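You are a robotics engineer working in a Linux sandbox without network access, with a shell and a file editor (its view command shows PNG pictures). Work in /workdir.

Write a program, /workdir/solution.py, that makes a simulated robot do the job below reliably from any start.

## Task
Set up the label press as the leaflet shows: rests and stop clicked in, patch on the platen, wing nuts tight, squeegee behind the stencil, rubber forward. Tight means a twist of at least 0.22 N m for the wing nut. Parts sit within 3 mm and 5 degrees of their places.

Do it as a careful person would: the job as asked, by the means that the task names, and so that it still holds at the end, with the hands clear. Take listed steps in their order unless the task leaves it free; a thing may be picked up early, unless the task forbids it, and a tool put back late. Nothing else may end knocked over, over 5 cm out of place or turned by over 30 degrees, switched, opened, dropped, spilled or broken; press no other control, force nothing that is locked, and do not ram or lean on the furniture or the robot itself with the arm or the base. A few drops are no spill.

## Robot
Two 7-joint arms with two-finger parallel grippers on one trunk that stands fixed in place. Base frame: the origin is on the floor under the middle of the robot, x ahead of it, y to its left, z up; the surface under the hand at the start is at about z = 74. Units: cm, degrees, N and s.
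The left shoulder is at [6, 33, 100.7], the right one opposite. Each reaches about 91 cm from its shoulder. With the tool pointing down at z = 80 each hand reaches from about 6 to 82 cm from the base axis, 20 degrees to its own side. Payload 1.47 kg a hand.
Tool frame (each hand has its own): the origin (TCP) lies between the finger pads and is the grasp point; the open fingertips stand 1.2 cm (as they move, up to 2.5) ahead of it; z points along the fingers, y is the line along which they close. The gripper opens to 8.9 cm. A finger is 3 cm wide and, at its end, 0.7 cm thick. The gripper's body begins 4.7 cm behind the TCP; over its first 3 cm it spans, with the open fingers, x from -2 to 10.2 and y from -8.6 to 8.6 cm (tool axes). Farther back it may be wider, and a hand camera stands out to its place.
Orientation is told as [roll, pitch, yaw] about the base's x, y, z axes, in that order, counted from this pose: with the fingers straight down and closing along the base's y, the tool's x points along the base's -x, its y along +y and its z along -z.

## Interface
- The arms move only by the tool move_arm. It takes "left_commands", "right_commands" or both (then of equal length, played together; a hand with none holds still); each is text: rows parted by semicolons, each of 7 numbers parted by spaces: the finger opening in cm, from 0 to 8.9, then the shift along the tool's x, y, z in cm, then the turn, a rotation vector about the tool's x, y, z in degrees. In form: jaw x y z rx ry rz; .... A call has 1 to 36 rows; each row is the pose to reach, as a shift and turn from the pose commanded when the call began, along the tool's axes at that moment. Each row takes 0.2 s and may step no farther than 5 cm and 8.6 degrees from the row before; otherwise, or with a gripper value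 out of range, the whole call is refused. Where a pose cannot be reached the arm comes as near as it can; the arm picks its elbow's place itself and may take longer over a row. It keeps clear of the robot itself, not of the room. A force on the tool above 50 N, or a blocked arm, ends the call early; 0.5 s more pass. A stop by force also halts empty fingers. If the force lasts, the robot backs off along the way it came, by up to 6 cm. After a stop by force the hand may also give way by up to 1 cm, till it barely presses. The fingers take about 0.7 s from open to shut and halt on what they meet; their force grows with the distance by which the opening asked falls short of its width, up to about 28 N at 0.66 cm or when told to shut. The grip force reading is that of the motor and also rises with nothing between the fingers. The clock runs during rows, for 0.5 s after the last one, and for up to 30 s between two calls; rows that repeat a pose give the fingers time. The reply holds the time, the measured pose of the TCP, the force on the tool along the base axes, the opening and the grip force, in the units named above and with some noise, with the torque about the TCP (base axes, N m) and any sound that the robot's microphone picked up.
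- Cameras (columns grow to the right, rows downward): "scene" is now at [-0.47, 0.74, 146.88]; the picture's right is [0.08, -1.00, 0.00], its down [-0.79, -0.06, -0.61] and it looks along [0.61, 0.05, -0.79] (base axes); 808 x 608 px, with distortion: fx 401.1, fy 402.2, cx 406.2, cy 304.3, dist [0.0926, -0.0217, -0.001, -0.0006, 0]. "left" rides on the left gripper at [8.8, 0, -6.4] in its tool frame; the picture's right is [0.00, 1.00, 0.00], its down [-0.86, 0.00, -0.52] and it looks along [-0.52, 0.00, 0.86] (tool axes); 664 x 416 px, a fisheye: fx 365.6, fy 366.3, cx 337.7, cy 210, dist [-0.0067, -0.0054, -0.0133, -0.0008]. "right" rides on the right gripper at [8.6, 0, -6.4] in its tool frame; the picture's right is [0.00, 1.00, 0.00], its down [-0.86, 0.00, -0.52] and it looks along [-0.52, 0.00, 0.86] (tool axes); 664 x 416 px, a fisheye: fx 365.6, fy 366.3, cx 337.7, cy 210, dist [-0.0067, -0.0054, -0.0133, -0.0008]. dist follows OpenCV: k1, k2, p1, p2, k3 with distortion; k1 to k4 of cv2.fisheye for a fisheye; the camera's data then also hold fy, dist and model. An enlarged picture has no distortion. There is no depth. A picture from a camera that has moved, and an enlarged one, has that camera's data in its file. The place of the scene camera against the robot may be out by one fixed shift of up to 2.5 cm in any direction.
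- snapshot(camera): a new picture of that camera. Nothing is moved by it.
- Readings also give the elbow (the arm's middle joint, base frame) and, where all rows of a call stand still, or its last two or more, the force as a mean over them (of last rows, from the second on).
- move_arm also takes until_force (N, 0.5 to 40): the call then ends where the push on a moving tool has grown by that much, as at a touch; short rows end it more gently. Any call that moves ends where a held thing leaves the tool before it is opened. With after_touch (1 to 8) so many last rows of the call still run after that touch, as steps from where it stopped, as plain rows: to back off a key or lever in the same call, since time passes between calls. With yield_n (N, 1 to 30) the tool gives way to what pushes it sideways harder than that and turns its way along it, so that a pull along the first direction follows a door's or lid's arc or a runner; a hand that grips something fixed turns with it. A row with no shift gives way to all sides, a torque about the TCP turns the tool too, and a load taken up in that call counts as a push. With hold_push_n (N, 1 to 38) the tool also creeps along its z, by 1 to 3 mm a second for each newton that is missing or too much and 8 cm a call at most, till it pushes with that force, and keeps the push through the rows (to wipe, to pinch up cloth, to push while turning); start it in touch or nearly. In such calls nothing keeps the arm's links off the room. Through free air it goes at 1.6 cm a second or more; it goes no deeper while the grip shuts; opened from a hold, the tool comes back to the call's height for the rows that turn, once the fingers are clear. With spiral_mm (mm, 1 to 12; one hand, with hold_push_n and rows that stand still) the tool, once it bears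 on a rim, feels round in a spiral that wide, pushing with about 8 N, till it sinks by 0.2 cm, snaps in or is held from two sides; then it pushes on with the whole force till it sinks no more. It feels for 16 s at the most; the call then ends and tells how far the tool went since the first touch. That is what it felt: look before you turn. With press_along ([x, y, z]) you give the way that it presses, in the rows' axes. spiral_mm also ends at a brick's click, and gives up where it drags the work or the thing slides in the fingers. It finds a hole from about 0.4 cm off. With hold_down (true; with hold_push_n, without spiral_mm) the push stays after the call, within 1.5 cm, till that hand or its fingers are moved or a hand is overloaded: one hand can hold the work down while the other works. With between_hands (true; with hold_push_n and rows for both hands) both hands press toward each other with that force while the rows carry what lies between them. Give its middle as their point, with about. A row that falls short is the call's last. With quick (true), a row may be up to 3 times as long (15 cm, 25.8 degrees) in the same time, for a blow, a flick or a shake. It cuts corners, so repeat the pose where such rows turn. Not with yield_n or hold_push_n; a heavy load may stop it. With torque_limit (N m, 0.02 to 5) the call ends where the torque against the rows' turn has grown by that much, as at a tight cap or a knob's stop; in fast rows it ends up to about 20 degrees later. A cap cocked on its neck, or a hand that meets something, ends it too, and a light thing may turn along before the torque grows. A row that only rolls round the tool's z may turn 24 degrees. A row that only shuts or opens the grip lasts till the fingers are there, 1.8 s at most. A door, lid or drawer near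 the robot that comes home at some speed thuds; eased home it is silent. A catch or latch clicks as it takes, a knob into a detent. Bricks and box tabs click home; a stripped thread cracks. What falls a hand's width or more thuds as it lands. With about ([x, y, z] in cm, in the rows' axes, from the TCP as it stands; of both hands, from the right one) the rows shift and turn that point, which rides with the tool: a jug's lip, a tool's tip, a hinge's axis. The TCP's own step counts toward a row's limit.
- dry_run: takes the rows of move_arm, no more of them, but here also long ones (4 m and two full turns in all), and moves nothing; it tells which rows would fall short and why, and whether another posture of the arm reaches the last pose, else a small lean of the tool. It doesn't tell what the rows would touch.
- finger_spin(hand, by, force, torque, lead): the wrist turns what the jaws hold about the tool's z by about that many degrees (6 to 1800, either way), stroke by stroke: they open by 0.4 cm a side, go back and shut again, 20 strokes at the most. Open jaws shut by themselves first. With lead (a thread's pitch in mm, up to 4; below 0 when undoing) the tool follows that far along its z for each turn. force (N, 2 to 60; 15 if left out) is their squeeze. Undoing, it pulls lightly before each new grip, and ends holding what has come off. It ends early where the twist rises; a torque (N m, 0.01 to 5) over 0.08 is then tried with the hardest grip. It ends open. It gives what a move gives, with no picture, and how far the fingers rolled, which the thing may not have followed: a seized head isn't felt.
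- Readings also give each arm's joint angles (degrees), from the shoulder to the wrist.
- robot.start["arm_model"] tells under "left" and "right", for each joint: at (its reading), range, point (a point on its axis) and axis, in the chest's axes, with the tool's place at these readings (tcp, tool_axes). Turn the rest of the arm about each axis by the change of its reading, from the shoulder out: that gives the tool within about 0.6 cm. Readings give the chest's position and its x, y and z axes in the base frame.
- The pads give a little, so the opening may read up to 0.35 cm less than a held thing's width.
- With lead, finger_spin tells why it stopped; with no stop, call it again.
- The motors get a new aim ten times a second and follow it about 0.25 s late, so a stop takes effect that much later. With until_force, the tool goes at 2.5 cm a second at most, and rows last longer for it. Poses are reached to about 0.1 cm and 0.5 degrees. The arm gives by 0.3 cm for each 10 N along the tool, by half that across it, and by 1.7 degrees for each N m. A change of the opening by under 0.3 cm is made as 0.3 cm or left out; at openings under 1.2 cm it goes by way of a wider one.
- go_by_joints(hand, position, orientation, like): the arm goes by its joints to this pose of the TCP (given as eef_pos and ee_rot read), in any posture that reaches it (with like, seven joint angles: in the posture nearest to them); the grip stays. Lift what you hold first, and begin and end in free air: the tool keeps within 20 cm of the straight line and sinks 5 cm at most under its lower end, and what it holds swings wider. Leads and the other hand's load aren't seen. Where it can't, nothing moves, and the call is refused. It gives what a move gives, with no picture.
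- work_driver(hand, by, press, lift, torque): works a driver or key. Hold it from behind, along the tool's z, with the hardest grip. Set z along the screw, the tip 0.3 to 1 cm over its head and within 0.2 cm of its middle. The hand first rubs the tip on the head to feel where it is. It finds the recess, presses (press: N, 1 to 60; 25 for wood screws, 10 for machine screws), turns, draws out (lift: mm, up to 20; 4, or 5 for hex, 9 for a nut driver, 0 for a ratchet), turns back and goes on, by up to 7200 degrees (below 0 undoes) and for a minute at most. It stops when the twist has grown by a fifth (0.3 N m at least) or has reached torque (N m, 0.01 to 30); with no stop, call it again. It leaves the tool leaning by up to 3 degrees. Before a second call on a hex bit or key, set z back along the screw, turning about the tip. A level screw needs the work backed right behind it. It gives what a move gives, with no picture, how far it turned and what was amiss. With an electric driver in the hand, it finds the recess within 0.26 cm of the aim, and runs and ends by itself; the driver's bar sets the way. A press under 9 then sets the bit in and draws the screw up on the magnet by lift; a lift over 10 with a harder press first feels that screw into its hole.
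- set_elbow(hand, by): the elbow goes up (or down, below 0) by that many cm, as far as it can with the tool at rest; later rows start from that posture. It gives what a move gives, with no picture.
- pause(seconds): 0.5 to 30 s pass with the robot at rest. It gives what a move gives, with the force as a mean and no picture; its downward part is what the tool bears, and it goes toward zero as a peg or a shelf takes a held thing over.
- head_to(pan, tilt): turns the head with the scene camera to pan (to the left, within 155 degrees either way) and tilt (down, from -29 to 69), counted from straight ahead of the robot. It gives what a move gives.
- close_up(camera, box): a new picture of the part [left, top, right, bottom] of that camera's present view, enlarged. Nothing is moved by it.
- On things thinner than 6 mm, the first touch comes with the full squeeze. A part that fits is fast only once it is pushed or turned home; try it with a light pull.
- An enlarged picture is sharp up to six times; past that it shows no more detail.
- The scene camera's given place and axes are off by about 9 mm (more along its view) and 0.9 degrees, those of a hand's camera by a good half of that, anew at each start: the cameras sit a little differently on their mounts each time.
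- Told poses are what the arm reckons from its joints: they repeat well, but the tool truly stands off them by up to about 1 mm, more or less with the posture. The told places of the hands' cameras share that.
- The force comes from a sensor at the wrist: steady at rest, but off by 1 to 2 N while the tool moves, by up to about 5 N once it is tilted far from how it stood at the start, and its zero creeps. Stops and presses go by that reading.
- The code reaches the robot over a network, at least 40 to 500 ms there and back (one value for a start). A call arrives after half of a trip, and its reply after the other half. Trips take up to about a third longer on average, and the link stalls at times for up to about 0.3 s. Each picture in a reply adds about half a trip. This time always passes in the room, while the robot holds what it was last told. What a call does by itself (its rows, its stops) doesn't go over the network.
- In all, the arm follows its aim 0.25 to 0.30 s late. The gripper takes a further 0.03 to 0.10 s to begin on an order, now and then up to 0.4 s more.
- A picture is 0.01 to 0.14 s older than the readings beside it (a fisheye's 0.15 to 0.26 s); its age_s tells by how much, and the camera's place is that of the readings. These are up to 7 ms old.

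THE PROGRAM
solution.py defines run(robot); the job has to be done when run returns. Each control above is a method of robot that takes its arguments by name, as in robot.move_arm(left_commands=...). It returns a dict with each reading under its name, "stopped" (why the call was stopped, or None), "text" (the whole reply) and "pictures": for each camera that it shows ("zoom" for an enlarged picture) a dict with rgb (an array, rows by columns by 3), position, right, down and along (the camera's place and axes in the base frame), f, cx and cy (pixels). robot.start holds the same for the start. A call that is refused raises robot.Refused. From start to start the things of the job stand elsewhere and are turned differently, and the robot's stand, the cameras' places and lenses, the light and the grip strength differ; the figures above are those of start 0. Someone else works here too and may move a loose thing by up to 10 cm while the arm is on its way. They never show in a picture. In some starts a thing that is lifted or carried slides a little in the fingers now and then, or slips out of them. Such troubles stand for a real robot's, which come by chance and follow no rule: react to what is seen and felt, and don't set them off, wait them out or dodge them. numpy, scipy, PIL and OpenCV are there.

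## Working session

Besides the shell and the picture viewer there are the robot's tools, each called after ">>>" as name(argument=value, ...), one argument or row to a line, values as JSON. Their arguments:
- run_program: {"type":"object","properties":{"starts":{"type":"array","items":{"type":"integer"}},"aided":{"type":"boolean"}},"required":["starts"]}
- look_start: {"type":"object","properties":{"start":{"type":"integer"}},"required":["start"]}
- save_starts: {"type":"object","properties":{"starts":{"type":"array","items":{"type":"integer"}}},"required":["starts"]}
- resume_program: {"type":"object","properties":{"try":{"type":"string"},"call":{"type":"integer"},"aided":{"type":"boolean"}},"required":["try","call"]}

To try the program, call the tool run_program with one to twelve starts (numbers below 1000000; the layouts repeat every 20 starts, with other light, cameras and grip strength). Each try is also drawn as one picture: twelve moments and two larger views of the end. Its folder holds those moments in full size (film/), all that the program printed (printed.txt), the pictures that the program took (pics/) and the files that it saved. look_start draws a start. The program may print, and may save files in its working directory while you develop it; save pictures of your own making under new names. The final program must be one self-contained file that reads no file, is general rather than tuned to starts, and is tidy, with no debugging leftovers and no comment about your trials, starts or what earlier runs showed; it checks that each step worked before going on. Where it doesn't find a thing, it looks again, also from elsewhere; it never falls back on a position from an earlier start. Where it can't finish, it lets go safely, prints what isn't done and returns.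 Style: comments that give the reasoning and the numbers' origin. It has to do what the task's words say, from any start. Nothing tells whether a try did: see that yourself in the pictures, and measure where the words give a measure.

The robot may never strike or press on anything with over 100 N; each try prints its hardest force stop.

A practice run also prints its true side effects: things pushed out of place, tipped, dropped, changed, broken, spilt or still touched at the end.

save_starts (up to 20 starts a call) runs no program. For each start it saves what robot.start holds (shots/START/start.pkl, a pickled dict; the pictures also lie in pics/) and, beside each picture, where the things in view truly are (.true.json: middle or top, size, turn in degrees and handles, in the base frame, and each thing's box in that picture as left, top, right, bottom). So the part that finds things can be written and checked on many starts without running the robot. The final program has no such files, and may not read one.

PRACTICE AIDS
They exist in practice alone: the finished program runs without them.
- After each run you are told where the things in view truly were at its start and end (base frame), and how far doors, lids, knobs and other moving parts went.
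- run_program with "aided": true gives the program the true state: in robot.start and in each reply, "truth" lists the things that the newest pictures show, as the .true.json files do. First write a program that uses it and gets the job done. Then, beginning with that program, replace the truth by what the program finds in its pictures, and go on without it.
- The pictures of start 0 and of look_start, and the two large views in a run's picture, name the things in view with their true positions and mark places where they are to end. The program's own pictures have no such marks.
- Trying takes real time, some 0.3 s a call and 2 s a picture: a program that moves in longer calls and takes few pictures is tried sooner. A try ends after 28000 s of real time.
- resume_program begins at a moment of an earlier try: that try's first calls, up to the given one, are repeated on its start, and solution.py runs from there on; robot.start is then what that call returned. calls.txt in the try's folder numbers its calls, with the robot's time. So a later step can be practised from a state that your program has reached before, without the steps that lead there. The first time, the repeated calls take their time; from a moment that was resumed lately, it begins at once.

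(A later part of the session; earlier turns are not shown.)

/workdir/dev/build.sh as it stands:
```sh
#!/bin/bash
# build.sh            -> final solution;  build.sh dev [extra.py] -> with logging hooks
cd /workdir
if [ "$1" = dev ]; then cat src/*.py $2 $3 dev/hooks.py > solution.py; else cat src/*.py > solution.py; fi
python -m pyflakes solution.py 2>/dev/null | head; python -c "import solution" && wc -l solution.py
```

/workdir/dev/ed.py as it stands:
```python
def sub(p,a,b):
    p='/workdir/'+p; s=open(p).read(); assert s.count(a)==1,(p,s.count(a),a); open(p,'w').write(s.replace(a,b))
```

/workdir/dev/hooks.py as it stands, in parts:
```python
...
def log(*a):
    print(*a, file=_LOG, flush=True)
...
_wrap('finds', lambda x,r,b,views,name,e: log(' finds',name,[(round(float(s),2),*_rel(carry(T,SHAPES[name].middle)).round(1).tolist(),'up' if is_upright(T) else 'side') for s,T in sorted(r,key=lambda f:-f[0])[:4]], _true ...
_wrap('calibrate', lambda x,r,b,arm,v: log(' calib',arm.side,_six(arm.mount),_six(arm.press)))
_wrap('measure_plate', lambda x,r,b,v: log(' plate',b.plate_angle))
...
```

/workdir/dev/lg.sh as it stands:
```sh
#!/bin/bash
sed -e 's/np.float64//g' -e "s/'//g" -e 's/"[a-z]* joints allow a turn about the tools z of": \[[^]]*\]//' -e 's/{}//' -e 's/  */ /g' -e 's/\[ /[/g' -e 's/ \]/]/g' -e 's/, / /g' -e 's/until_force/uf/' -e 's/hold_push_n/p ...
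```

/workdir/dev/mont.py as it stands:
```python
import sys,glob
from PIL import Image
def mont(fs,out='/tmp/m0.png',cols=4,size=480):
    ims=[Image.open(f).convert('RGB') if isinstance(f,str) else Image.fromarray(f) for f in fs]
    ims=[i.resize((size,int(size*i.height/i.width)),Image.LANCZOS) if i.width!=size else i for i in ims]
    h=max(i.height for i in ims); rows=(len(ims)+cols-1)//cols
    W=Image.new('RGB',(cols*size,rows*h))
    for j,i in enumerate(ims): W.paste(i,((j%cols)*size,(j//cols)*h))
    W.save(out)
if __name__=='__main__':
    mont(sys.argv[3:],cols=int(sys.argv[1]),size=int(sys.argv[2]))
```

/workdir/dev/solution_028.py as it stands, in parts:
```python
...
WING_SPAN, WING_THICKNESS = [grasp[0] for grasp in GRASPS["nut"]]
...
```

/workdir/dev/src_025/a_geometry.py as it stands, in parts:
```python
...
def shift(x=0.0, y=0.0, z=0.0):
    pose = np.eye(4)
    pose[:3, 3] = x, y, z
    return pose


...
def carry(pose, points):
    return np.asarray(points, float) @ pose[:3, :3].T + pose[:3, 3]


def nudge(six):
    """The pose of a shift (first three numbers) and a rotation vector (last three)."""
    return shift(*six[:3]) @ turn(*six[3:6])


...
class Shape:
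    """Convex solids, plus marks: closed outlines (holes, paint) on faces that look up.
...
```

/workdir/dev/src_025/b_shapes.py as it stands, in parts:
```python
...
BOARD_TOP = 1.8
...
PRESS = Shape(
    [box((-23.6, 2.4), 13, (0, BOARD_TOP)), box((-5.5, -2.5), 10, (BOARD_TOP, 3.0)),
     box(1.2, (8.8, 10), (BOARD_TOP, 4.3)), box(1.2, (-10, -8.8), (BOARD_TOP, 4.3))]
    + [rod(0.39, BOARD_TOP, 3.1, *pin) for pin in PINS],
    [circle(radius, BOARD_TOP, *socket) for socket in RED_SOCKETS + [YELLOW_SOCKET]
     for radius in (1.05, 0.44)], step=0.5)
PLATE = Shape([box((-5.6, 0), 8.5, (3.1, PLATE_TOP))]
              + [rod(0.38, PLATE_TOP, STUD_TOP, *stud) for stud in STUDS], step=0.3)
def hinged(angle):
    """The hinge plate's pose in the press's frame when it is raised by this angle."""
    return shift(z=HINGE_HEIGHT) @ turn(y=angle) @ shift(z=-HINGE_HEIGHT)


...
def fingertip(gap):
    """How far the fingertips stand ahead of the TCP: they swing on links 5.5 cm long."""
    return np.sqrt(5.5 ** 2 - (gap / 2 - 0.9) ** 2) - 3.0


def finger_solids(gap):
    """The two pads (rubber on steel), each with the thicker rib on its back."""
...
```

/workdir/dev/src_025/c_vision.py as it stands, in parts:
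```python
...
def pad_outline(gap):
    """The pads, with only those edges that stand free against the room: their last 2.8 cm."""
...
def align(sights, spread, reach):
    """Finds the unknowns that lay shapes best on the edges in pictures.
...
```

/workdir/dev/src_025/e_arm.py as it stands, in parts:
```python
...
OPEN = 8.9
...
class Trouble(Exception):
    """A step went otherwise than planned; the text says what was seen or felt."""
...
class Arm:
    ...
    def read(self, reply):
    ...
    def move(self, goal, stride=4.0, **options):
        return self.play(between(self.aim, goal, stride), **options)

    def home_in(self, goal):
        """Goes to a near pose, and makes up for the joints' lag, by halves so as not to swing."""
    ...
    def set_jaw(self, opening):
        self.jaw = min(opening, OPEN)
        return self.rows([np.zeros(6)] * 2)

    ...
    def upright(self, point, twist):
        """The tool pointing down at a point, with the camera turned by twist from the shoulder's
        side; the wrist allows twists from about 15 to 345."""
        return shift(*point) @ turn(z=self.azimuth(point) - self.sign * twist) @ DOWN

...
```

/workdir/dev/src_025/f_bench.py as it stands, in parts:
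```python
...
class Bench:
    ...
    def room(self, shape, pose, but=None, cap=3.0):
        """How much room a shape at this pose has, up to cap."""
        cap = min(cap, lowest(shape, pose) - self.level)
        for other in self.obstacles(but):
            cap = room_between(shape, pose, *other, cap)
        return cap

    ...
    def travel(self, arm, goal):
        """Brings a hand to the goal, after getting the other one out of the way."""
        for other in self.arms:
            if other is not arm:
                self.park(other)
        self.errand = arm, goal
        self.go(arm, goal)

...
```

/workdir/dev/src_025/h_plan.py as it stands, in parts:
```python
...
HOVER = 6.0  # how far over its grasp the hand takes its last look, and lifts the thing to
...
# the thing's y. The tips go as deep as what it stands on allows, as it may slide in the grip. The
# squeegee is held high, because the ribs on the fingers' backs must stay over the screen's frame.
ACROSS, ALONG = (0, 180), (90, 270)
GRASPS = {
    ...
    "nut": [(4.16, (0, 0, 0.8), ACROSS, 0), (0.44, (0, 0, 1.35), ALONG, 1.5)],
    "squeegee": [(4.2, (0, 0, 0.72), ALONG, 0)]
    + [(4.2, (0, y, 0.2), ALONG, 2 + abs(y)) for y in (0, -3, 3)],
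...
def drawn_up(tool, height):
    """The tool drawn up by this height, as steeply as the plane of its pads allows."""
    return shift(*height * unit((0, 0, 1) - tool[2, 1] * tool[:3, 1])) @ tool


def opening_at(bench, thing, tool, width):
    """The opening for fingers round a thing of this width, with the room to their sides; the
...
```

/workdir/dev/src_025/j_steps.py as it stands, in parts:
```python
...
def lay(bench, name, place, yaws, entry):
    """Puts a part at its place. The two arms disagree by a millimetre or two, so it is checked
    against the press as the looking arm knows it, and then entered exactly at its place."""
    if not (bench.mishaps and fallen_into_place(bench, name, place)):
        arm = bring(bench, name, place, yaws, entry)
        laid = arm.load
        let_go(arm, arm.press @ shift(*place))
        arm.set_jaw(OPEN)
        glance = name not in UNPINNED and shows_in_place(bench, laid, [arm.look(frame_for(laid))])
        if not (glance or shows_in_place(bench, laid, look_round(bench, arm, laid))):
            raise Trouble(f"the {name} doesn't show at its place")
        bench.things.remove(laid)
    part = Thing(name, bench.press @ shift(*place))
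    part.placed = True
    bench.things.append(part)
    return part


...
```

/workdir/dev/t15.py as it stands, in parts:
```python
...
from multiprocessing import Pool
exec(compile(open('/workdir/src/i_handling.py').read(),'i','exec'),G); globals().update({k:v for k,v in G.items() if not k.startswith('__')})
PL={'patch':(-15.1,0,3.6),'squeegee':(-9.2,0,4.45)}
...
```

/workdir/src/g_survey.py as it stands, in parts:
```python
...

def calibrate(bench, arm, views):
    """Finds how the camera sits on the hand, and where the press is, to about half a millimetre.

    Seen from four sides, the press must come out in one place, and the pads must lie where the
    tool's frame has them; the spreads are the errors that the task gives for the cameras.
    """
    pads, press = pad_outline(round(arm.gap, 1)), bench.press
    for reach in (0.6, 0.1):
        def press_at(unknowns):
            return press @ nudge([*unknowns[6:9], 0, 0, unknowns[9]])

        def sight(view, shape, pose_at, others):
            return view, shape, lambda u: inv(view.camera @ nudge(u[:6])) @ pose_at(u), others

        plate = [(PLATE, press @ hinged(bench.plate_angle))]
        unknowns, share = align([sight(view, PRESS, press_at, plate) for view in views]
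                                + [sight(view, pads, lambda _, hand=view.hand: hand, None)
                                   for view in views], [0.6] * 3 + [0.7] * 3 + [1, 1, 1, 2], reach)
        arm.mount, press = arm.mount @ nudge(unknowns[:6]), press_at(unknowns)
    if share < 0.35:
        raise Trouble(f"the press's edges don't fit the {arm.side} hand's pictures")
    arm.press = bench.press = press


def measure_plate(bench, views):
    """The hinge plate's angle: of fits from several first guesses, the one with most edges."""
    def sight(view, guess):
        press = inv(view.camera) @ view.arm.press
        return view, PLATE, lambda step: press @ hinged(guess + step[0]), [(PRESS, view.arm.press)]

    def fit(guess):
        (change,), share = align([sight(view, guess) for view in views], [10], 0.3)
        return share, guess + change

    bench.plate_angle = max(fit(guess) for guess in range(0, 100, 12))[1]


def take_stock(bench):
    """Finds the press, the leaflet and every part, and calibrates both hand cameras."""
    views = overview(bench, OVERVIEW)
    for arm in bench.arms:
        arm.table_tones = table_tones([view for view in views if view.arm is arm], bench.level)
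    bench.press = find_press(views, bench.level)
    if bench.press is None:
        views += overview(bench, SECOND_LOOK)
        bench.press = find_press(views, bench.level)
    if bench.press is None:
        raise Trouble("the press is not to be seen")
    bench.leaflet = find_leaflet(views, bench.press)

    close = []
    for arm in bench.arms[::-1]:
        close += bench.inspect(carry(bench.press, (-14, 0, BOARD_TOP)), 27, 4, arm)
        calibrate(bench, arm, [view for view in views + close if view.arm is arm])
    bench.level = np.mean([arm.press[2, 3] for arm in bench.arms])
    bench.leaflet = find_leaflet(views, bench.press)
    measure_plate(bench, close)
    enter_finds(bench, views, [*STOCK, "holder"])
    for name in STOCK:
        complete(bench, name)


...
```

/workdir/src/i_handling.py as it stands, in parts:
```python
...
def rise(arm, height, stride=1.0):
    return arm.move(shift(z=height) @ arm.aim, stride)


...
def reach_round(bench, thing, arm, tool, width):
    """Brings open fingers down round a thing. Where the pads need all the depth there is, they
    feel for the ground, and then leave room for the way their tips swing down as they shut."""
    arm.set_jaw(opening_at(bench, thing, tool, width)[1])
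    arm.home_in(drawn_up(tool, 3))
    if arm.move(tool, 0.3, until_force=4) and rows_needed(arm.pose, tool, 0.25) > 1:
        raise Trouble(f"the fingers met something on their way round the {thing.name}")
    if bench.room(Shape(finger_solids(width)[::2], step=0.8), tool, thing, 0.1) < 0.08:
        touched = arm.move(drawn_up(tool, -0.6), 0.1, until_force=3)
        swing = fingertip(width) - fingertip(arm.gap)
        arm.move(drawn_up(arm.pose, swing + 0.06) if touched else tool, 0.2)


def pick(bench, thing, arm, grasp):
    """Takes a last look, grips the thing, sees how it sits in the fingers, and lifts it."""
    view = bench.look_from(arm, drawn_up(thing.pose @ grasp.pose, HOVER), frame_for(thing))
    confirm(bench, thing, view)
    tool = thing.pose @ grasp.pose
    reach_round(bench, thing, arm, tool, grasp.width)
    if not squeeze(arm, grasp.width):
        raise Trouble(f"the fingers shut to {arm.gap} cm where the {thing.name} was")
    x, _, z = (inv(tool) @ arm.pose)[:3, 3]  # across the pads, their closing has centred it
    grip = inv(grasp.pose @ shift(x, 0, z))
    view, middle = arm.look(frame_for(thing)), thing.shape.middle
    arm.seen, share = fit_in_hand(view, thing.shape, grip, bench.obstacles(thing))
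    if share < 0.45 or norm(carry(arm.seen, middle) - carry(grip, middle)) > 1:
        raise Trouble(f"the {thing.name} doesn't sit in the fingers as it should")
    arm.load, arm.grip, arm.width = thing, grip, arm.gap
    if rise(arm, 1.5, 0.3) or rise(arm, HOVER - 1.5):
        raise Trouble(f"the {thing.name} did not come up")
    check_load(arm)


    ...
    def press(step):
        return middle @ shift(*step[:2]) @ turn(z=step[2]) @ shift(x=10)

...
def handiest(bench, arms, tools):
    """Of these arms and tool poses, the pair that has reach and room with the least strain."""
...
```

>>> run_program(
  starts=[718,713,705,708],
  aided=true,
)

```text
start 718: the program ran to its end; ended at 472 s after 251 calls; force stops 0; side effects: none; picture: runs/029_start718/film.png
truly, at the start (base frame, cm): white platen middle [33.1, 35.7, 75.1], turned -100.0 degrees; black patch middle [45.1, -35.3, 75.8], turned -71.0 degrees; orange spacer middle [62.4, -15.0, 74.4], turned 163.0 degrees; orange spacer middle [65.9, -32.5, 74.4], turned 121.0 degrees; violet label screen middle [53.6, 39.6, 74.9], turned 117.0 degrees; clamp bar middle [26.5, 15.8, 74.5], turned 74.0 degrees; label squeegee middle [33.1, -28.2, 74.8], turned 149.0 degrees; red screen rest middle [51.6, -14.5, 76.6], turned -71.0 degrees; red screen rest middle [53.2, -19.3, 76.6], turned -71.0 degrees; yellow side stop middle [54.8, -24.0, 77.4], turned -71.0 degrees; wing nut middle [38.9, -16.3, 75.1], turned -108.0 degrees; wing nut middle [46.0, -26.0, 75.1], turned -103.0 degrees; blue hinge plate middle [54.1, 5.0, 79.3], turned to 70.0 degrees (shut 0.0, open 70.0); patch rest middle [45.1, -35.3, 74.8], turned -71.0 degrees; stop holder middle [53.2, -19.3, 75.0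], turned -71.0 degrees
truly, at the end (base frame, cm): white platen middle [33.1, 35.7, 75.1], turned -100.0 degrees; black patch middle [45.1, -35.3, 75.8], turned -71.0 degrees; orange spacer middle [62.4, -15.0, 74.4], turned 163.0 degrees; orange spacer middle [65.9, -32.5, 74.4], turned 121.0 degrees; violet label screen middle [53.6, 39.6, 74.9], turned 117.0 degrees; clamp bar middle [26.5, 15.8, 74.5], turned 74.0 degrees; label squeegee middle [32.7, -29.2, 74.8], turned 147.0 degrees; red screen rest middle [51.6, -14.5, 76.6], turned -71.0 degrees; red screen rest middle [53.2, -19.3, 76.6], turned -71.0 degrees; yellow side stop middle [54.8, -24.0, 77.4], turned -71.0 degrees; wing nut middle [38.9, -16.3, 75.1], turned -108.0 degrees; wing nut middle [46.0, -26.0, 75.1], turned -103.0 degrees; patch rest middle [45.1, -35.3, 74.8], turned -71.0 degrees; stop holder middle [53.2, -19.3, 75.0], turned -71.0 degrees; blue hinge plate middle [54.1, 5.0, 79.3], turned to 70.0 degrees (shut 0.0, open 70.0)
truly, parts that move: blue hinge plate turns from 0 (shut) to 70 (open) degrees: 70 at the start, 70 to 70 on the way, 70 at the end

start 713: the program ran to its end; ended at 508 s after 260 calls; force stops 0; side effects: none; picture: runs/029_start713/film.png
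truly, at the start (base frame, cm): white platen middle [33.0, 37.5, 75.1], turned -87.0 degrees; black patch middle [42.8, -32.0, 75.8], turned -92.0 degrees; orange spacer middle [34.2, -29.3, 74.4], turned 10.0 degrees; orange spacer middle [57.7, -11.7, 74.4], turned -127.0 degrees; violet label screen middle [49.9, 44.3, 74.9], turned 88.0 degrees; clamp bar middle [25.9, 28.6, 74.5], turned -92.0 degrees; label squeegee middle [31.2, -15.2, 74.8], turned -176.0 degrees; red screen rest middle [55.5, -21.1, 76.6], turned -101.0 degrees; red screen rest middle [54.5, -26.0, 76.6], turned -101.0 degrees; yellow side stop middle [53.5, -30.9, 77.4], turned -101.0 degrees; wing nut middle [43.0, -15.0, 74.9], turned 35.0 degrees; wing nut middle [30.6, -23.6, 74.9], turned -128.0 degrees; patch rest middle [42.8, -32.0, 74.8], turned -92.0 degrees; blue hinge plate middle [54.1, 5.0, 79.3], turned to 70.0 degrees (shut 0.0, open 70.0); stop holder middle [54.5, -26.0, 75.0], turned -101.0 degrees
truly, at the end (base frame, cm): white platen middle [33.0, 37.5, 75.1], turned -87.0 degrees; black patch middle [42.8, -32.0, 75.8], turned -92.0 degrees; orange spacer middle [34.2, -29.3, 74.4], turned 10.0 degrees; orange spacer middle [57.7, -11.7, 74.4], turned -127.0 degrees; violet label screen middle [49.9, 44.3, 74.9], turned 88.0 degrees; clamp bar middle [25.9, 28.6, 74.5], turned -92.0 degrees; label squeegee middle [31.3, -15.8, 74.8], turned -176.0 degrees; red screen rest middle [55.5, -21.1, 76.6], turned -101.0 degrees; red screen rest middle [54.5, -26.0, 76.6], turned -101.0 degrees; yellow side stop middle [53.5, -30.9, 77.4], turned -101.0 degrees; wing nut middle [43.0, -15.0, 74.9], turned 35.0 degrees; wing nut middle [30.6, -23.6, 74.9], turned -128.0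 degrees; patch rest middle [42.8, -32.0, 74.8], turned -92.0 degrees; stop holder middle [54.5, -26.0, 75.0], turned -101.0 degrees; blue hinge plate middle [54.1, 5.0, 79.3], turned to 70.0 degrees (shut 0.0, open 70.0)
truly, parts that move: blue hinge plate turns from 0 (shut) to 70 (open) degrees: 70 at the start, 70 to 70 on the way, 70 at the end

start 705: the program ran to its end; ended at 430 s after 250 calls; force stops 0; side effects: none; picture: runs/029_start705/film.png
truly, at the start (base frame, cm): white platen middle [39.3, 34.3, 75.1], turned -76.0 degrees; black patch middle [34.8, -35.2, 75.8], turned -108.0 degrees; orange spacer middle [56.4, -9.3, 74.4], turned 157.0 degrees; orange spacer middle [25.4, 6.8, 74.4], turned -101.0 degrees; violet label screen middle [57.6, 30.1, 74.9], turned -79.0 degrees; clamp bar middle [29.9, 31.3, 74.5], turned 88.0 degrees; label squeegee middle [35.4, -19.3, 74.8], turned 91.0 degrees; red screen rest middle [53.2, -21.0, 76.6], turned -84.0 degrees; red screen rest middle [53.7, -25.9, 76.6], turned -84.0 degrees; yellow side stop middle [54.2, -30.9, 77.4], turned -84.0 degrees; wing nut middle [48.7, -14.6, 74.9], turned -161.0 degrees; wing nut middle [45.4, -22.8, 75.1], turned -54.0 degrees; blue hinge plate middle [54.1, 5.0, 79.3], turned to 70.0 degrees (shut 0.0, open 70.0); stop holder middle [53.7, -25.9, 75.0], turned -84.0 degrees; patch rest middle [34.8, -35.2, 74.8], turned -108.0 degrees; press leaflet middle [72.2, -8.0, 87.3], turned -82.0 degrees
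truly, at the end (base frame, cm): white platen middle [39.3, 34.3, 75.1], turned -76.0 degrees; black patch middle [34.8, -35.2, 75.8], turned -108.0 degrees; orange spacer middle [56.4, -9.3, 74.4], turned 157.0 degrees; orange spacer middle [25.4, 6.8, 74.4], turned -101.0 degrees; violet label screen middle [57.6, 30.1, 74.9], turned -79.0 degrees; clamp bar middle [29.9, 31.3, 74.5], turned 88.0 degrees; label squeegee middle [34.5, -19.3, 74.8], turned 88.0 degrees; red screen rest middle [53.2, -21.0, 76.6], turned -84.0 degrees; red screen rest middle [53.7, -25.9, 76.6], turned -84.0 degrees; yellow side stop middle [54.2, -30.9, 77.4], turned -84.0 degrees; wing nut middle [48.7, -14.6, 74.9], turned -161.0 degrees; wing nut middle [45.4, -22.8, 75.1], turned -54.0 degrees; patch rest middle [34.8, -35.2, 74.8], turned -108.0 degrees; stop holder middle [53.7, -25.9, 75.0], turned -84.0 degrees; blue hinge plate middle [54.1, 5.0, 79.3], turned to 70.0 degrees (shut 0.0, open 70.0); press leaflet middle [72.2, -8.0, 87.3], turned -82.0 degrees
truly, parts that move: blue hinge plate turns from 0 (shut) to 70 (open) degrees: 70 at the start, 70 to 70 on the way, 70 at the end

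start 708: the program ran to its end; ended at 464 s after 259 calls; force stops 0; side effects: none; picture: runs/029_start708/film.png
truly, at the start (base frame, cm): white platen middle [40.2, 29.3, 75.1], turned -89.0 degrees; black patch middle [43.4, -41.2, 75.8], turned -66.0 degrees; orange spacer middle [58.6, -36.1, 74.4], turned -5.0 degrees; orange spacer middle [66.7, -13.6, 74.4], turned -45.0 degrees; violet label screen middle [55.2, 26.6, 74.9], turned -178.0 degrees; clamp bar middle [33.7, 26.8, 74.5], turned -90.0 degrees; label squeegee middle [41.7, -26.6, 74.8], turned 55.0 degrees; red screen rest middle [54.7, -18.8, 76.6], turned -55.0 degrees; red screen rest middle [57.5, -22.9, 76.6], turned -55.0 degrees; yellow side stop middle [60.4, -27.0, 77.4], turned -55.0 degrees; wing nut middle [46.5, -16.8, 75.1], turned -90.0 degrees; wing nut middle [48.8, -26.1, 75.1], turned -90.0 degrees; stop holder middle [57.5, -22.9, 75.0], turned -55.0 degrees; patch rest middle [43.4, -41.2, 74.8], turned -66.0 degrees; blue hinge plate middle [59.1, 0.0, 79.3], turned to 70.0 degrees (shut 0.0, open 70.0)
truly, at the end (base frame, cm): white platen middle [40.2, 29.3, 75.1], turned -89.0 degrees; black patch middle [43.4, -41.2, 75.8], turned -66.0 degrees; orange spacer middle [58.6, -36.1, 74.4], turned -5.0 degrees; orange spacer middle [66.7, -13.6, 74.4], turned -45.0 degrees; violet label screen middle [55.2, 26.6, 74.9], turned -178.0 degrees; clamp bar middle [33.7, 26.8, 74.5], turned -90.0 degrees; label squeegee middle [41.3, -26.2, 74.8], turned 56.0 degrees; red screen rest middle [54.7, -18.8, 76.6], turned -55.0 degrees; red screen rest middle [57.5, -22.9, 76.6], turned -55.0 degrees; yellow side stop middle [60.4, -27.0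, 77.4], turned -55.0 degrees; wing nut middle [46.5, -16.8, 75.1], turned -90.0 degrees; wing nut middle [48.8, -26.1, 75.1], turned -90.0 degrees; patch rest middle [43.4, -41.2, 74.8], turned -66.0 degrees; stop holder middle [57.5, -22.9, 75.0], turned -55.0 degrees; blue hinge plate middle [59.1, 0.0, 79.3], turned to 70.0 degrees (shut 0.0, open 70.0)
truly, parts that move: blue hinge plate turns from 0 (shut) to 70 (open) degrees: 70 at the start, 70 to 70 on the way, 70 at the end
```

```bash
cd /workdir; for r in runs/029_*; do echo $r; grep "RES\|Trace\|Error" $r/log.txt | sed 's/np.float64//g' | cut -c1-220; done; cp dev/solution_028.py solution.py
```

```text
runs/029_start705
RES level 74.0724900092987 [(74.07483636312136), (74.07014365547604)]
RES touch right 90 z 74.004 F 0.0 gap 0.00 True
RES touch right 200 z 73.994 F 0.3 gap 0.00 True
RES touch right 90 z 74.024 F 0.0 gap 0.00 True
RES touch left 90 z 74.054 F -0.4 gap 0.00 True
RES touch left 200 z 74.044 F -0.5 gap 0.00 True
RES touch left 90 z 74.034 F -0.5 gap 0.00 True
RES grasp 0.6 tips 0.58 True 4.2 [ 0.  -0.1  0.5] up (4.2, (-0.009999999999990905), 0) moved [0.1 0.  0. ] {'yaw': (91.0, 91.0)}
RES grasp 0.7 tips 0.66 True 4.2 [-0.2  0.  -0.1] up (4.2, (-0.04999999999999716), 0) moved [0. 0. 0.] {'yaw': (91.0, 90.0)}
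RES grasp 0.8 tips 0.80 True 4.2 [0.2 0.1 0.2] up (4.2, (0.010000000000005116), 0) moved [0.1 0.  0. ] {'yaw': (90.0, 90.0)}
RES grasp 0.9 tips 0.92 False 3.6 [-0.5  0.   1.1] up None moved [-0.5  0.1  0. ] {'yaw': (90.0, 91.0)}
RES grasp 1.0 tips 1.04 False 3.36 [0.3 1.  2.4] up None moved [-0.6 -0.1  0. ] {'yaw': (91.0, 88.0)}
runs/029_start708
RES level 74.14844600062833 [(74.23066932185313), (74.06622267940354)]
RES touch right 90 z 74.154 F 0.7 gap 0.00 True
RES touch right 200 z 74.154 F 0.6 gap 0.00 True
RES touch right 90 z 74.144 F 0.6 gap 0.00 True
RES touch left 90 z 74.034 F 0.3 gap 0.00 True
RES touch left 200 z 74.034 F 0.0 gap 0.00 True
RES touch left 90 z 74.034 F 0.2 gap 0.00 True
RES grasp 0.6 tips 0.60 True 4.2 [-0.7 -0.1  0.2] up (4.2, (0.030000000000001137), 0) moved [0.  0.1 0. ] {'yaw': (55.0, 55.0)}
RES grasp 0.7 tips 0.70 True 4.2 [-0.8 -0.3 -0.1] up (4.2, (0.009999999999990905), 0) moved [0. 0. 0.] {'yaw': (55.0, 55.0)}
RES grasp 0.8 tips 0.84 True 4.2 [-0.5 -0.1  0.4] up (4.2, (0.009999999999990905), 0) moved [-0.1  0.   0. ] {'yaw': (55.0, 55.0)}
RES grasp 0.9 tips 0.95 True 4.2 [-0.8  0.1  0.8] up (4.2, (0.0), 0) moved [-0.3  0.3  0. ] {'yaw': (55.0, 56.0)}
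RES grasp 1.0 tips 0.95 True 4.2 [-0.5  0.1 -0.1] up (4.2, (0.01999999999999602), 0) moved [0. 0. 0.] {'yaw': (56.0, 56.0)}
runs/029_start713
RES level 74.0074380523432 [(73.97739712089731), (74.0374789837891)]
RES touch right 90 z 73.904 F 0.4 gap 0.00 True
RES touch right 200 z 73.904 F 0.7 gap 0.00 True
RES touch right 90 z 73.924 F 1.0 gap 0.00 True
RES touch left 90 z 74.024 F 0.0 gap 0.00 True
RES touch left 200 z 74.014 F -0.1 gap 0.00 True
RES touch left 90 z 74.014 F -0.6 gap 0.00 True
RES grasp 0.6 tips 0.64 True 4.25 [-0.2  0.1  0.2] up (4.25, (0.05000000000001137), 2) moved [0.  0.1 0. ] {'yaw': (-176.0, -177.0)}
RES grasp 0.7 tips 0.70 True 4.2 [0.  0.3 0.1] up (4.2, (0.03999999999999204), 0) moved [0.  0.1 0. ] {'yaw': (-177.0, -177.0)}
RES grasp 0.8 tips 0.95 False 3.4 [0.  0.9 3.4] up None moved [ 0.1 -0.2  0. ] {'yaw': (-177.0, -177.0)}
RES grasp 0.9 tips 0.95 False 3.45 [0.5 1.1 2.7] up None moved [ 0.  -0.2  0. ] {'yaw': (-177.0, -177.0)}
RES grasp 1.0 tips 1.02 False 3.4 [ 0.5 -0.2  1.6] up None moved [ 0.  -0.4  0. ] {'yaw': (-177.0, -176.0)}
runs/029_start718
RES level 74.0578887728584 [(74.07679725764679), (74.03898028807002)]
RES touch right 90 z 73.954 F 0.4 gap 0.00 True
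RES touch right 200 z 73.954 F -0.1 gap 0.00 True
RES touch right 90 z 73.984 F 0.2 gap 0.00 True
RES touch left 90 z 74.014 F 0.5 gap 0.00 True
RES touch left 200 z 74.014 F 0.4 gap 0.00 True
RES touch left 90 z 74.014 F 0.4 gap 0.00 True
RES grasp 0.6 tips 0.56 True 4.21 [0.9 0.7 0.1] up (4.21, (0.05000000000001137), 1) moved [0. 0. 0.] {'yaw': (149.0, 150.0)}
RES grasp 0.7 tips 0.69 True 4.21 [0.4 0.6 0.1] up (4.21, (-0.030000000000001137), 0) moved [0.1 0.  0. ] {'yaw': (150.0, 149.0)}
RES grasp 0.8 tips 0.74 True 4.21 [ 0.2  0.5 -0.2] up (4.21, (-0.030000000000001137), 0) moved [0. 0. 0.] {'yaw': (149.0, 149.0)}
RES grasp 0.9 tips 0.99 False 3.4 [0.5 1.2 2.7] up None moved [-0.2 -0.3  0. ] {'yaw': (149.0, 150.0)}
RES grasp 1.0 tips 1.06 False 3.4 [1.  0.8 1.7] up None moved [-0.3 -0.7  0. ] {'yaw': (150.0, 147.0)}
```

```bash
cd /workdir; cp -r src dev/src_028; python - <<'E'
import sys; sys.path.insert(0,'dev')
from ed import sub
s=open('src/g_survey.py').read()
a=s.index('def calibrate'); b=s.index('def measure_plate')
s=s[:a]+'''def calibrate(bench, arm, views, reach, height):
    """Finds how the camera sits on the hand, and where the press is, to about half a millimetre.

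    Seen from four sides, the press must come out in one place, and the pads must lie where the
    tool's frame has them. The camera's spreads are the errors that the task gives; height is how
    far the press's level is in doubt.
    """
    def press_at(unknowns):
        return bench.press @ nudge([*unknowns[6:9], 0, 0, unknowns[9]])

    def sight(view, shape, pose_at, others):
        return view, shape, lambda u: inv(view.camera @ nudge(u[:6])) @ pose_at(u), others

    pads, plate = pad_outline(OPEN), [(PLATE, bench.press @ hinged(bench.plate_angle))]
    sights = [sight(view, PRESS, press_at, plate) for view in views]
    sights += [sight(view, pads, lambda _, hand=view.hand: hand, None) for view in views]
    unknowns, share = align(sights, [0.6] * 3 + [0.7] * 3 + [1, 1, height, 2], reach)
    if share < 0.35:
        raise Trouble(f"the press's edges don't fit the {arm.side} hand's pictures")
    arm.mount = arm.mount @ nudge(unknowns[:6])
    arm.press = bench.press = press_at(unknowns)


def feel_board(bench, arm):
    """Corrects the press's level by a light touch on its board. Pictures give it to about 1 mm,
    which is all the margin that the squeegee's grasp has; a touch repeats to 0.2 mm."""
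    point = carry(bench.press, (-18, 0, BOARD_TOP + fingertip(0)))
    _, tool = handiest(bench, [arm], [arm.upright(point, twist) for twist in (60, 120, 240, 300)])
    bench.travel(arm, shift(z=HOVER) @ tool)
    arm.set_jaw(0)
    touched = (arm.move(shift(z=0.7) @ tool, 0.5, until_force=4)
               or arm.move(shift(z=-0.7) @ tool, 0.1, until_force=3))
    error = arm.pose[2, 3] - tool[2, 3]
    rise(arm, HOVER)
    if not touched or abs(error) > 0.5:
        raise Trouble(f"the {arm.side} hand did not feel the board where it shows")
    bench.press = shift(z=error) @ bench.press


'''+s[b:]
open('src/g_survey.py','w').write(s)
sub('src/g_survey.py','''        calibrate(bench, arm, [view for view in views + close if view.arm is arm])
    bench.level = np.mean([arm.press[2, 3] for arm in bench.arms])
''','''        own = [view for view in views + close if view.arm is arm]
        calibrate(bench, arm, own, 0.6, 1)
        feel_board(bench, arm)
        calibrate(bench, arm, own, 0.1, 0.001)
    bench.level = np.mean([arm.press[2, 3] for arm in bench.arms])
    bench.press = shift(z=bench.level - bench.press[2, 3]) @ bench.press
''')
sub('src/i_handling.py','''    """Brings open fingers down round a thing. Where the pads need all the depth there is, they
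    feel for the ground, and then leave room for the way their tips swing down as they shut."""
    arm.set_jaw(opening_at(bench, thing, tool, width)[1])
    arm.home_in(drawn_up(tool, 3))
''','''    """Brings open fingers down round a thing, and returns the tool's pose as this arm reads heights.
    Where the pads need all the depth there is, they feel for the ground, and then leave room for
    the way their tips swing down as they shut."""
    is_deep = bench.room(Shape(finger_solids(width)[::2], step=0.8), tool, thing, 0.1) < 0.08
    arm.set_jaw(opening_at(bench, thing, tool, width)[1])
    tool = shift(z=arm.press[2, 3] - bench.level) @ tool
    arm.home_in(drawn_up(tool, 3))
'''.replace("and returns the tool's pose as this arm reads heights.","and returns their aim as this arm reads heights."))
sub('src/i_handling.py','''    if bench.room(Shape(finger_solids(width)[::2], step=0.8), tool, thing, 0.1) < 0.08:
        touched''','''    if is_deep:
        touched''')
sub('src/i_handling.py','''if touched else tool, 0.2)
''','''if touched else tool, 0.2)
    return tool
''')
sub('src/i_handling.py','''    tool = thing.pose @ grasp.pose
    reach_round(bench, thing, arm, tool, grasp.width)
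''','''    tool = reach_round(bench, thing, arm, thing.pose @ grasp.pose, grasp.width)
''')
sub('src/j_steps.py','''            raise Trouble(f"the {name} doesn't show at its place")
''','''            laid.pose = bench.press @ shift(*place)
            raise Trouble(f"the {name} doesn't show at its place")
''')
sub('src/h_plan.py','''[(4.2, (0, 0, 0.72), ALONG, 0)]''','''[(4.2, (0, 0, 0.7), ALONG, 0)]''')
sub('src/h_plan.py','''# squeegee is held high, because the ribs on the fingers' backs must stay over the screen's frame.
''','''# squeegee is held high: from 0.65 up the ribs on the fingers' backs stay over the screen's frame,
# and up to 0.85 a pad still catches the rubber's lip.
''')
sub('dev/hooks.py',"lambda x,r,b,arm,v: log(' calib'","lambda x,r,b,arm,v,*a: log(' calib'")
E
awk 'length($0)>100' src/*.py
python - <<'E'
import glob,re,numpy as np,collections
D=collections.defaultdict(list)
for f in sorted(glob.glob('/workdir/runs/02[0-7]*/log.txt')):
    name=None;last=None
    for l in open(f):
        m=re.match(r'PICK (\w+)',l)
        if m: name=m.group(1)
        m=re.match(r' lower left (\S+)',l)
        if m: last=float(m.group(1))
        if l.startswith('CHECK') and last is not None: D[name].append(last); last=None
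for k,v in D.items(): print(k,len(v),np.percentile(v,[0,10,50,90,100]).round(2))
E
cat dev/x9.py | head -40; grep -n "calibrate" dev/t*.py dev/lab.py | head
```

```text
rest 63 [-0.11 -0.04  0.03  0.09  0.28]
stop 29 [-0.11 -0.01  0.03  0.07  0.09]
platen 29 [-0.35 -0.21  0.01  0.07  0.1 ]
patch 40 [-0.13 -0.02  0.04  0.11  0.68]
spacer 57 [-0.13 -0.05 -0.01  0.03  0.06]
screen 29 [-0.04 -0.02  0.04  0.11  0.28]
bar 31 [-0.19 -0.05  0.02  0.07  0.12]
squeegee 38 [-0.19 -0.03  0.08  0.15  0.25]

# ===== experiment: forced drops =====
_DROP={'armed':False,'rng':None}
_go0=Bench.go
def _go(bench, arm, goal):
    if arm.load and _DROP['armed'] and holds(arm):
        _DROP['armed']=False; rng=_DROP['rng']
        path=bench.route(arm,goal); path+=between(path[-1],goal); n=len(path); u=rng.random()
        k=1 if u<.08 else n if u>.8 else int(rng.uniform(.45,1)*n)
        first=max(k-4,0)
        if first: arm.play(path[:first])
        part=(path+[goal]*2)[first:k+2]; text='; '.join(' '.join('%.4f'%v for v in (arm.jaw if first+i<k else arm.width+.8,*six_of(inv(arm.aim)@p))) for i,p in enumerate(part))
        arm.call('move_arm',**{arm.side+'_commands':text}); j=arm.jaw; arm.set_jaw(arm.width+.8); arm.set_jaw(j)
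        log('DROP',arm.load.name,k,n,_rel(carry(arm.pose@arm.grip,arm.load.shape.middle)))
        raise Trouble('forced drop')
    return _go0(bench,arm,goal)
Bench.go=_go
_attempt0=attempt
def attempt(bench, failures, title, step, *a):
    if _DROP['rng'] is None: _DROP['rng']=np.random.default_rng(int(abs(bench.arms[0].pose[0,3])*1000))
    _DROP['armed']=_DROP['rng'].random()<(.2 if step is click_in else .35)
    log('STEP',title)
    return _attempt0(bench,failures,title,step,*a)
def run_down(bench,arm,nut): pass
def tighten(bench,arm,nut):
    arm.set_jaw(WING_SPAN+1.2); rise(arm,HOVER)

# ===== experiment: force the patch and the squeegee to be laid twice =====
_LEFT={'patch':3,'squeegee':3}
_sip0=shows_in_place
def _sip(bench,part,views):
    r=_sip0(bench,part,views)
    if _LEFT.get(part.name,0)>0 and int(abs(bench.arms[0].mount[0,3])*1e5)%2:
        _LEFT[part.name]-=1; log('FORCED',part.name,r); return False
    return r
shows_in_place=_sip
dev/t7.py:10:    for a in b.arms: calibrate(b,a,[v for v in S+C if v.arm is a])
```

```bash
cd /workdir; cat dev/t7.py | cut -c1-260; cat dev/lab.py | cut -c1-200 | head -30
```

```text
from t4 import *
class FakeRobot:
    start=pickle.load(open('/workdir/shots/0/start.pkl','rb'))
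for run in (['009_start17']+RUNS)[int(sys.argv[1]):int(sys.argv[2])]:
    V,things,arms,leaf=ready(run); t=time.time(); b=Bench(FakeRobot); b.arms=list(arms.values())
    for a in b.arms: a.mount=np.eye(4); a.load=None; a.gap=8.9
    S=[v for v in V if v.tag=='survey']; C=[v for v in V if v.tag=='press']
    for a in b.arms: a.table_tones=table_tones([v for v in S if v.arm is a],74)
    b.press=find_press(S,74); b.leaflet=find_leaflet(S,b.press); T=[time.time()-t]
    for a in b.arms: calibrate(b,a,[v for v in S+C if v.arm is a])
    b.level=np.mean([a.press[2,3] for a in b.arms]); b.leaflet=find_leaflet(S,b.press); T+=[time.time()-t]
    measure_plate(b,C); T+=[time.time()-t]
    F={}; G=sys.modules['lab'].__dict__; f0=G['finds']
    def ff(b,v,n,e): F[n]=f0(b,v,n,e); return F[n]
    G['finds']=ff
    enter_finds(b,S,[*STOCK,'holder']); T+=[time.time()-t]
    G['finds']=f0
    print({n:[(round(float(s),2),)+((round(float(err(n,T,things)[0]),1),int(err(n,T,things)[1])) if err(n,T,things)[0]>.4 or err(n,T,things)[1]>8 else ()) for s,T in l if s>.45] for n,l in F.items()}) if len(sys.argv)>3 else 0
    E=[(th.name,*err(th.name,th.pose,things)) for th in b.things]
    print(run,b.press[:3,3],round(b.plate_angle,1),np.array(T),'missing',[n for n in [*STOCK,'holder'] if missing(b,n)],'bad',[(n,round(float(d),1),int(a)) for n,d,a in E if d>.4 or a>5],flush=True)
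    if len(sys.argv)>4:
        n=sys.argv[4]; mont([draw(v,[(SHAPES[n],T,[]) for s,T in F[n][:3]]) for v in S],cols=3,size=520)
import resource; print("MB",resource.getrusage(0).ru_maxrss//1024)
import glob,pickle,sys,time,types
for f in sorted(glob.glob('/workdir/src/[a-h]_*.py')): exec(compile(open(f).read(),f,'exec'))
from mont import mont
np.set_printoptions(precision=2,suppress=True,linewidth=200)
def load(run):
    L=pickle.load(open(glob.glob(f'/workdir/runs/{run}/log.pkl')[0],'rb')); TR=list(L[-1].values()); arms={s:types.SimpleNamespace(side=s,mount=np.eye(4)) for s in('left','right')}
    V=[]
    for l in L[:-1]:
        a=arms[l['side']]; a.pose=l['pose']; a.gap=l['gap']; v=View(l['pic'],a); v.tag=l['tag']; V.append(v)
    return V,TR,arms
def draw(v,items,crop=None,im=None,size=None):
    im=(255*(v.rgb/255.)**.7).astype('uint8') if im is None else im; k=2; im=cv2.resize(im,None,fx=k,fy=k); U=[]
    for sh,T,o in items:
        s=v.edges(sh,T,o); u=v.pixels(carry(T,sh.points[s])); U.append(u)
        for p in u: cv2.circle(im,tuple(int(c) for c in (p*k+.5*(k-1))*4),5,(0,255,255),-1,16,2)
    if crop is not None:
        U=np.vstack(U)*k; c=(U.min(0)+U.max(0))/2; h=(U.max(0)-U.min(0)).max()/2+crop; im=cv2.getRectSubPix(im,(int(2*h),int(2*h)),tuple(map(float,c)))
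    return im
def plate_pose(a): return shift(z=HINGE_HEIGHT)@turn(y=a)@shift(z=-HINGE_HEIGHT)
RUNS=['010_start%d'%k for k in (100,101,102,103,104,106,109,110,112,113,114,116)]
```

```bash
cd /workdir; cat > dev/x12.py <<'E'

# ===== experiment: nuts only started =====
def run_down(bench,arm,nut): pass
def tighten(bench,arm,nut):
    arm.set_jaw(WING_SPAN+1.2); rise(arm,HOVER)
_align0=align
def align(s,sp,r):
    x=_align0(s,sp,r)
    if len(sp)==10: log(' calshare %.2f'%x[1])
    return x
E
dev/build.sh dev dev/x12.py
```

```text
2130 solution.py
```

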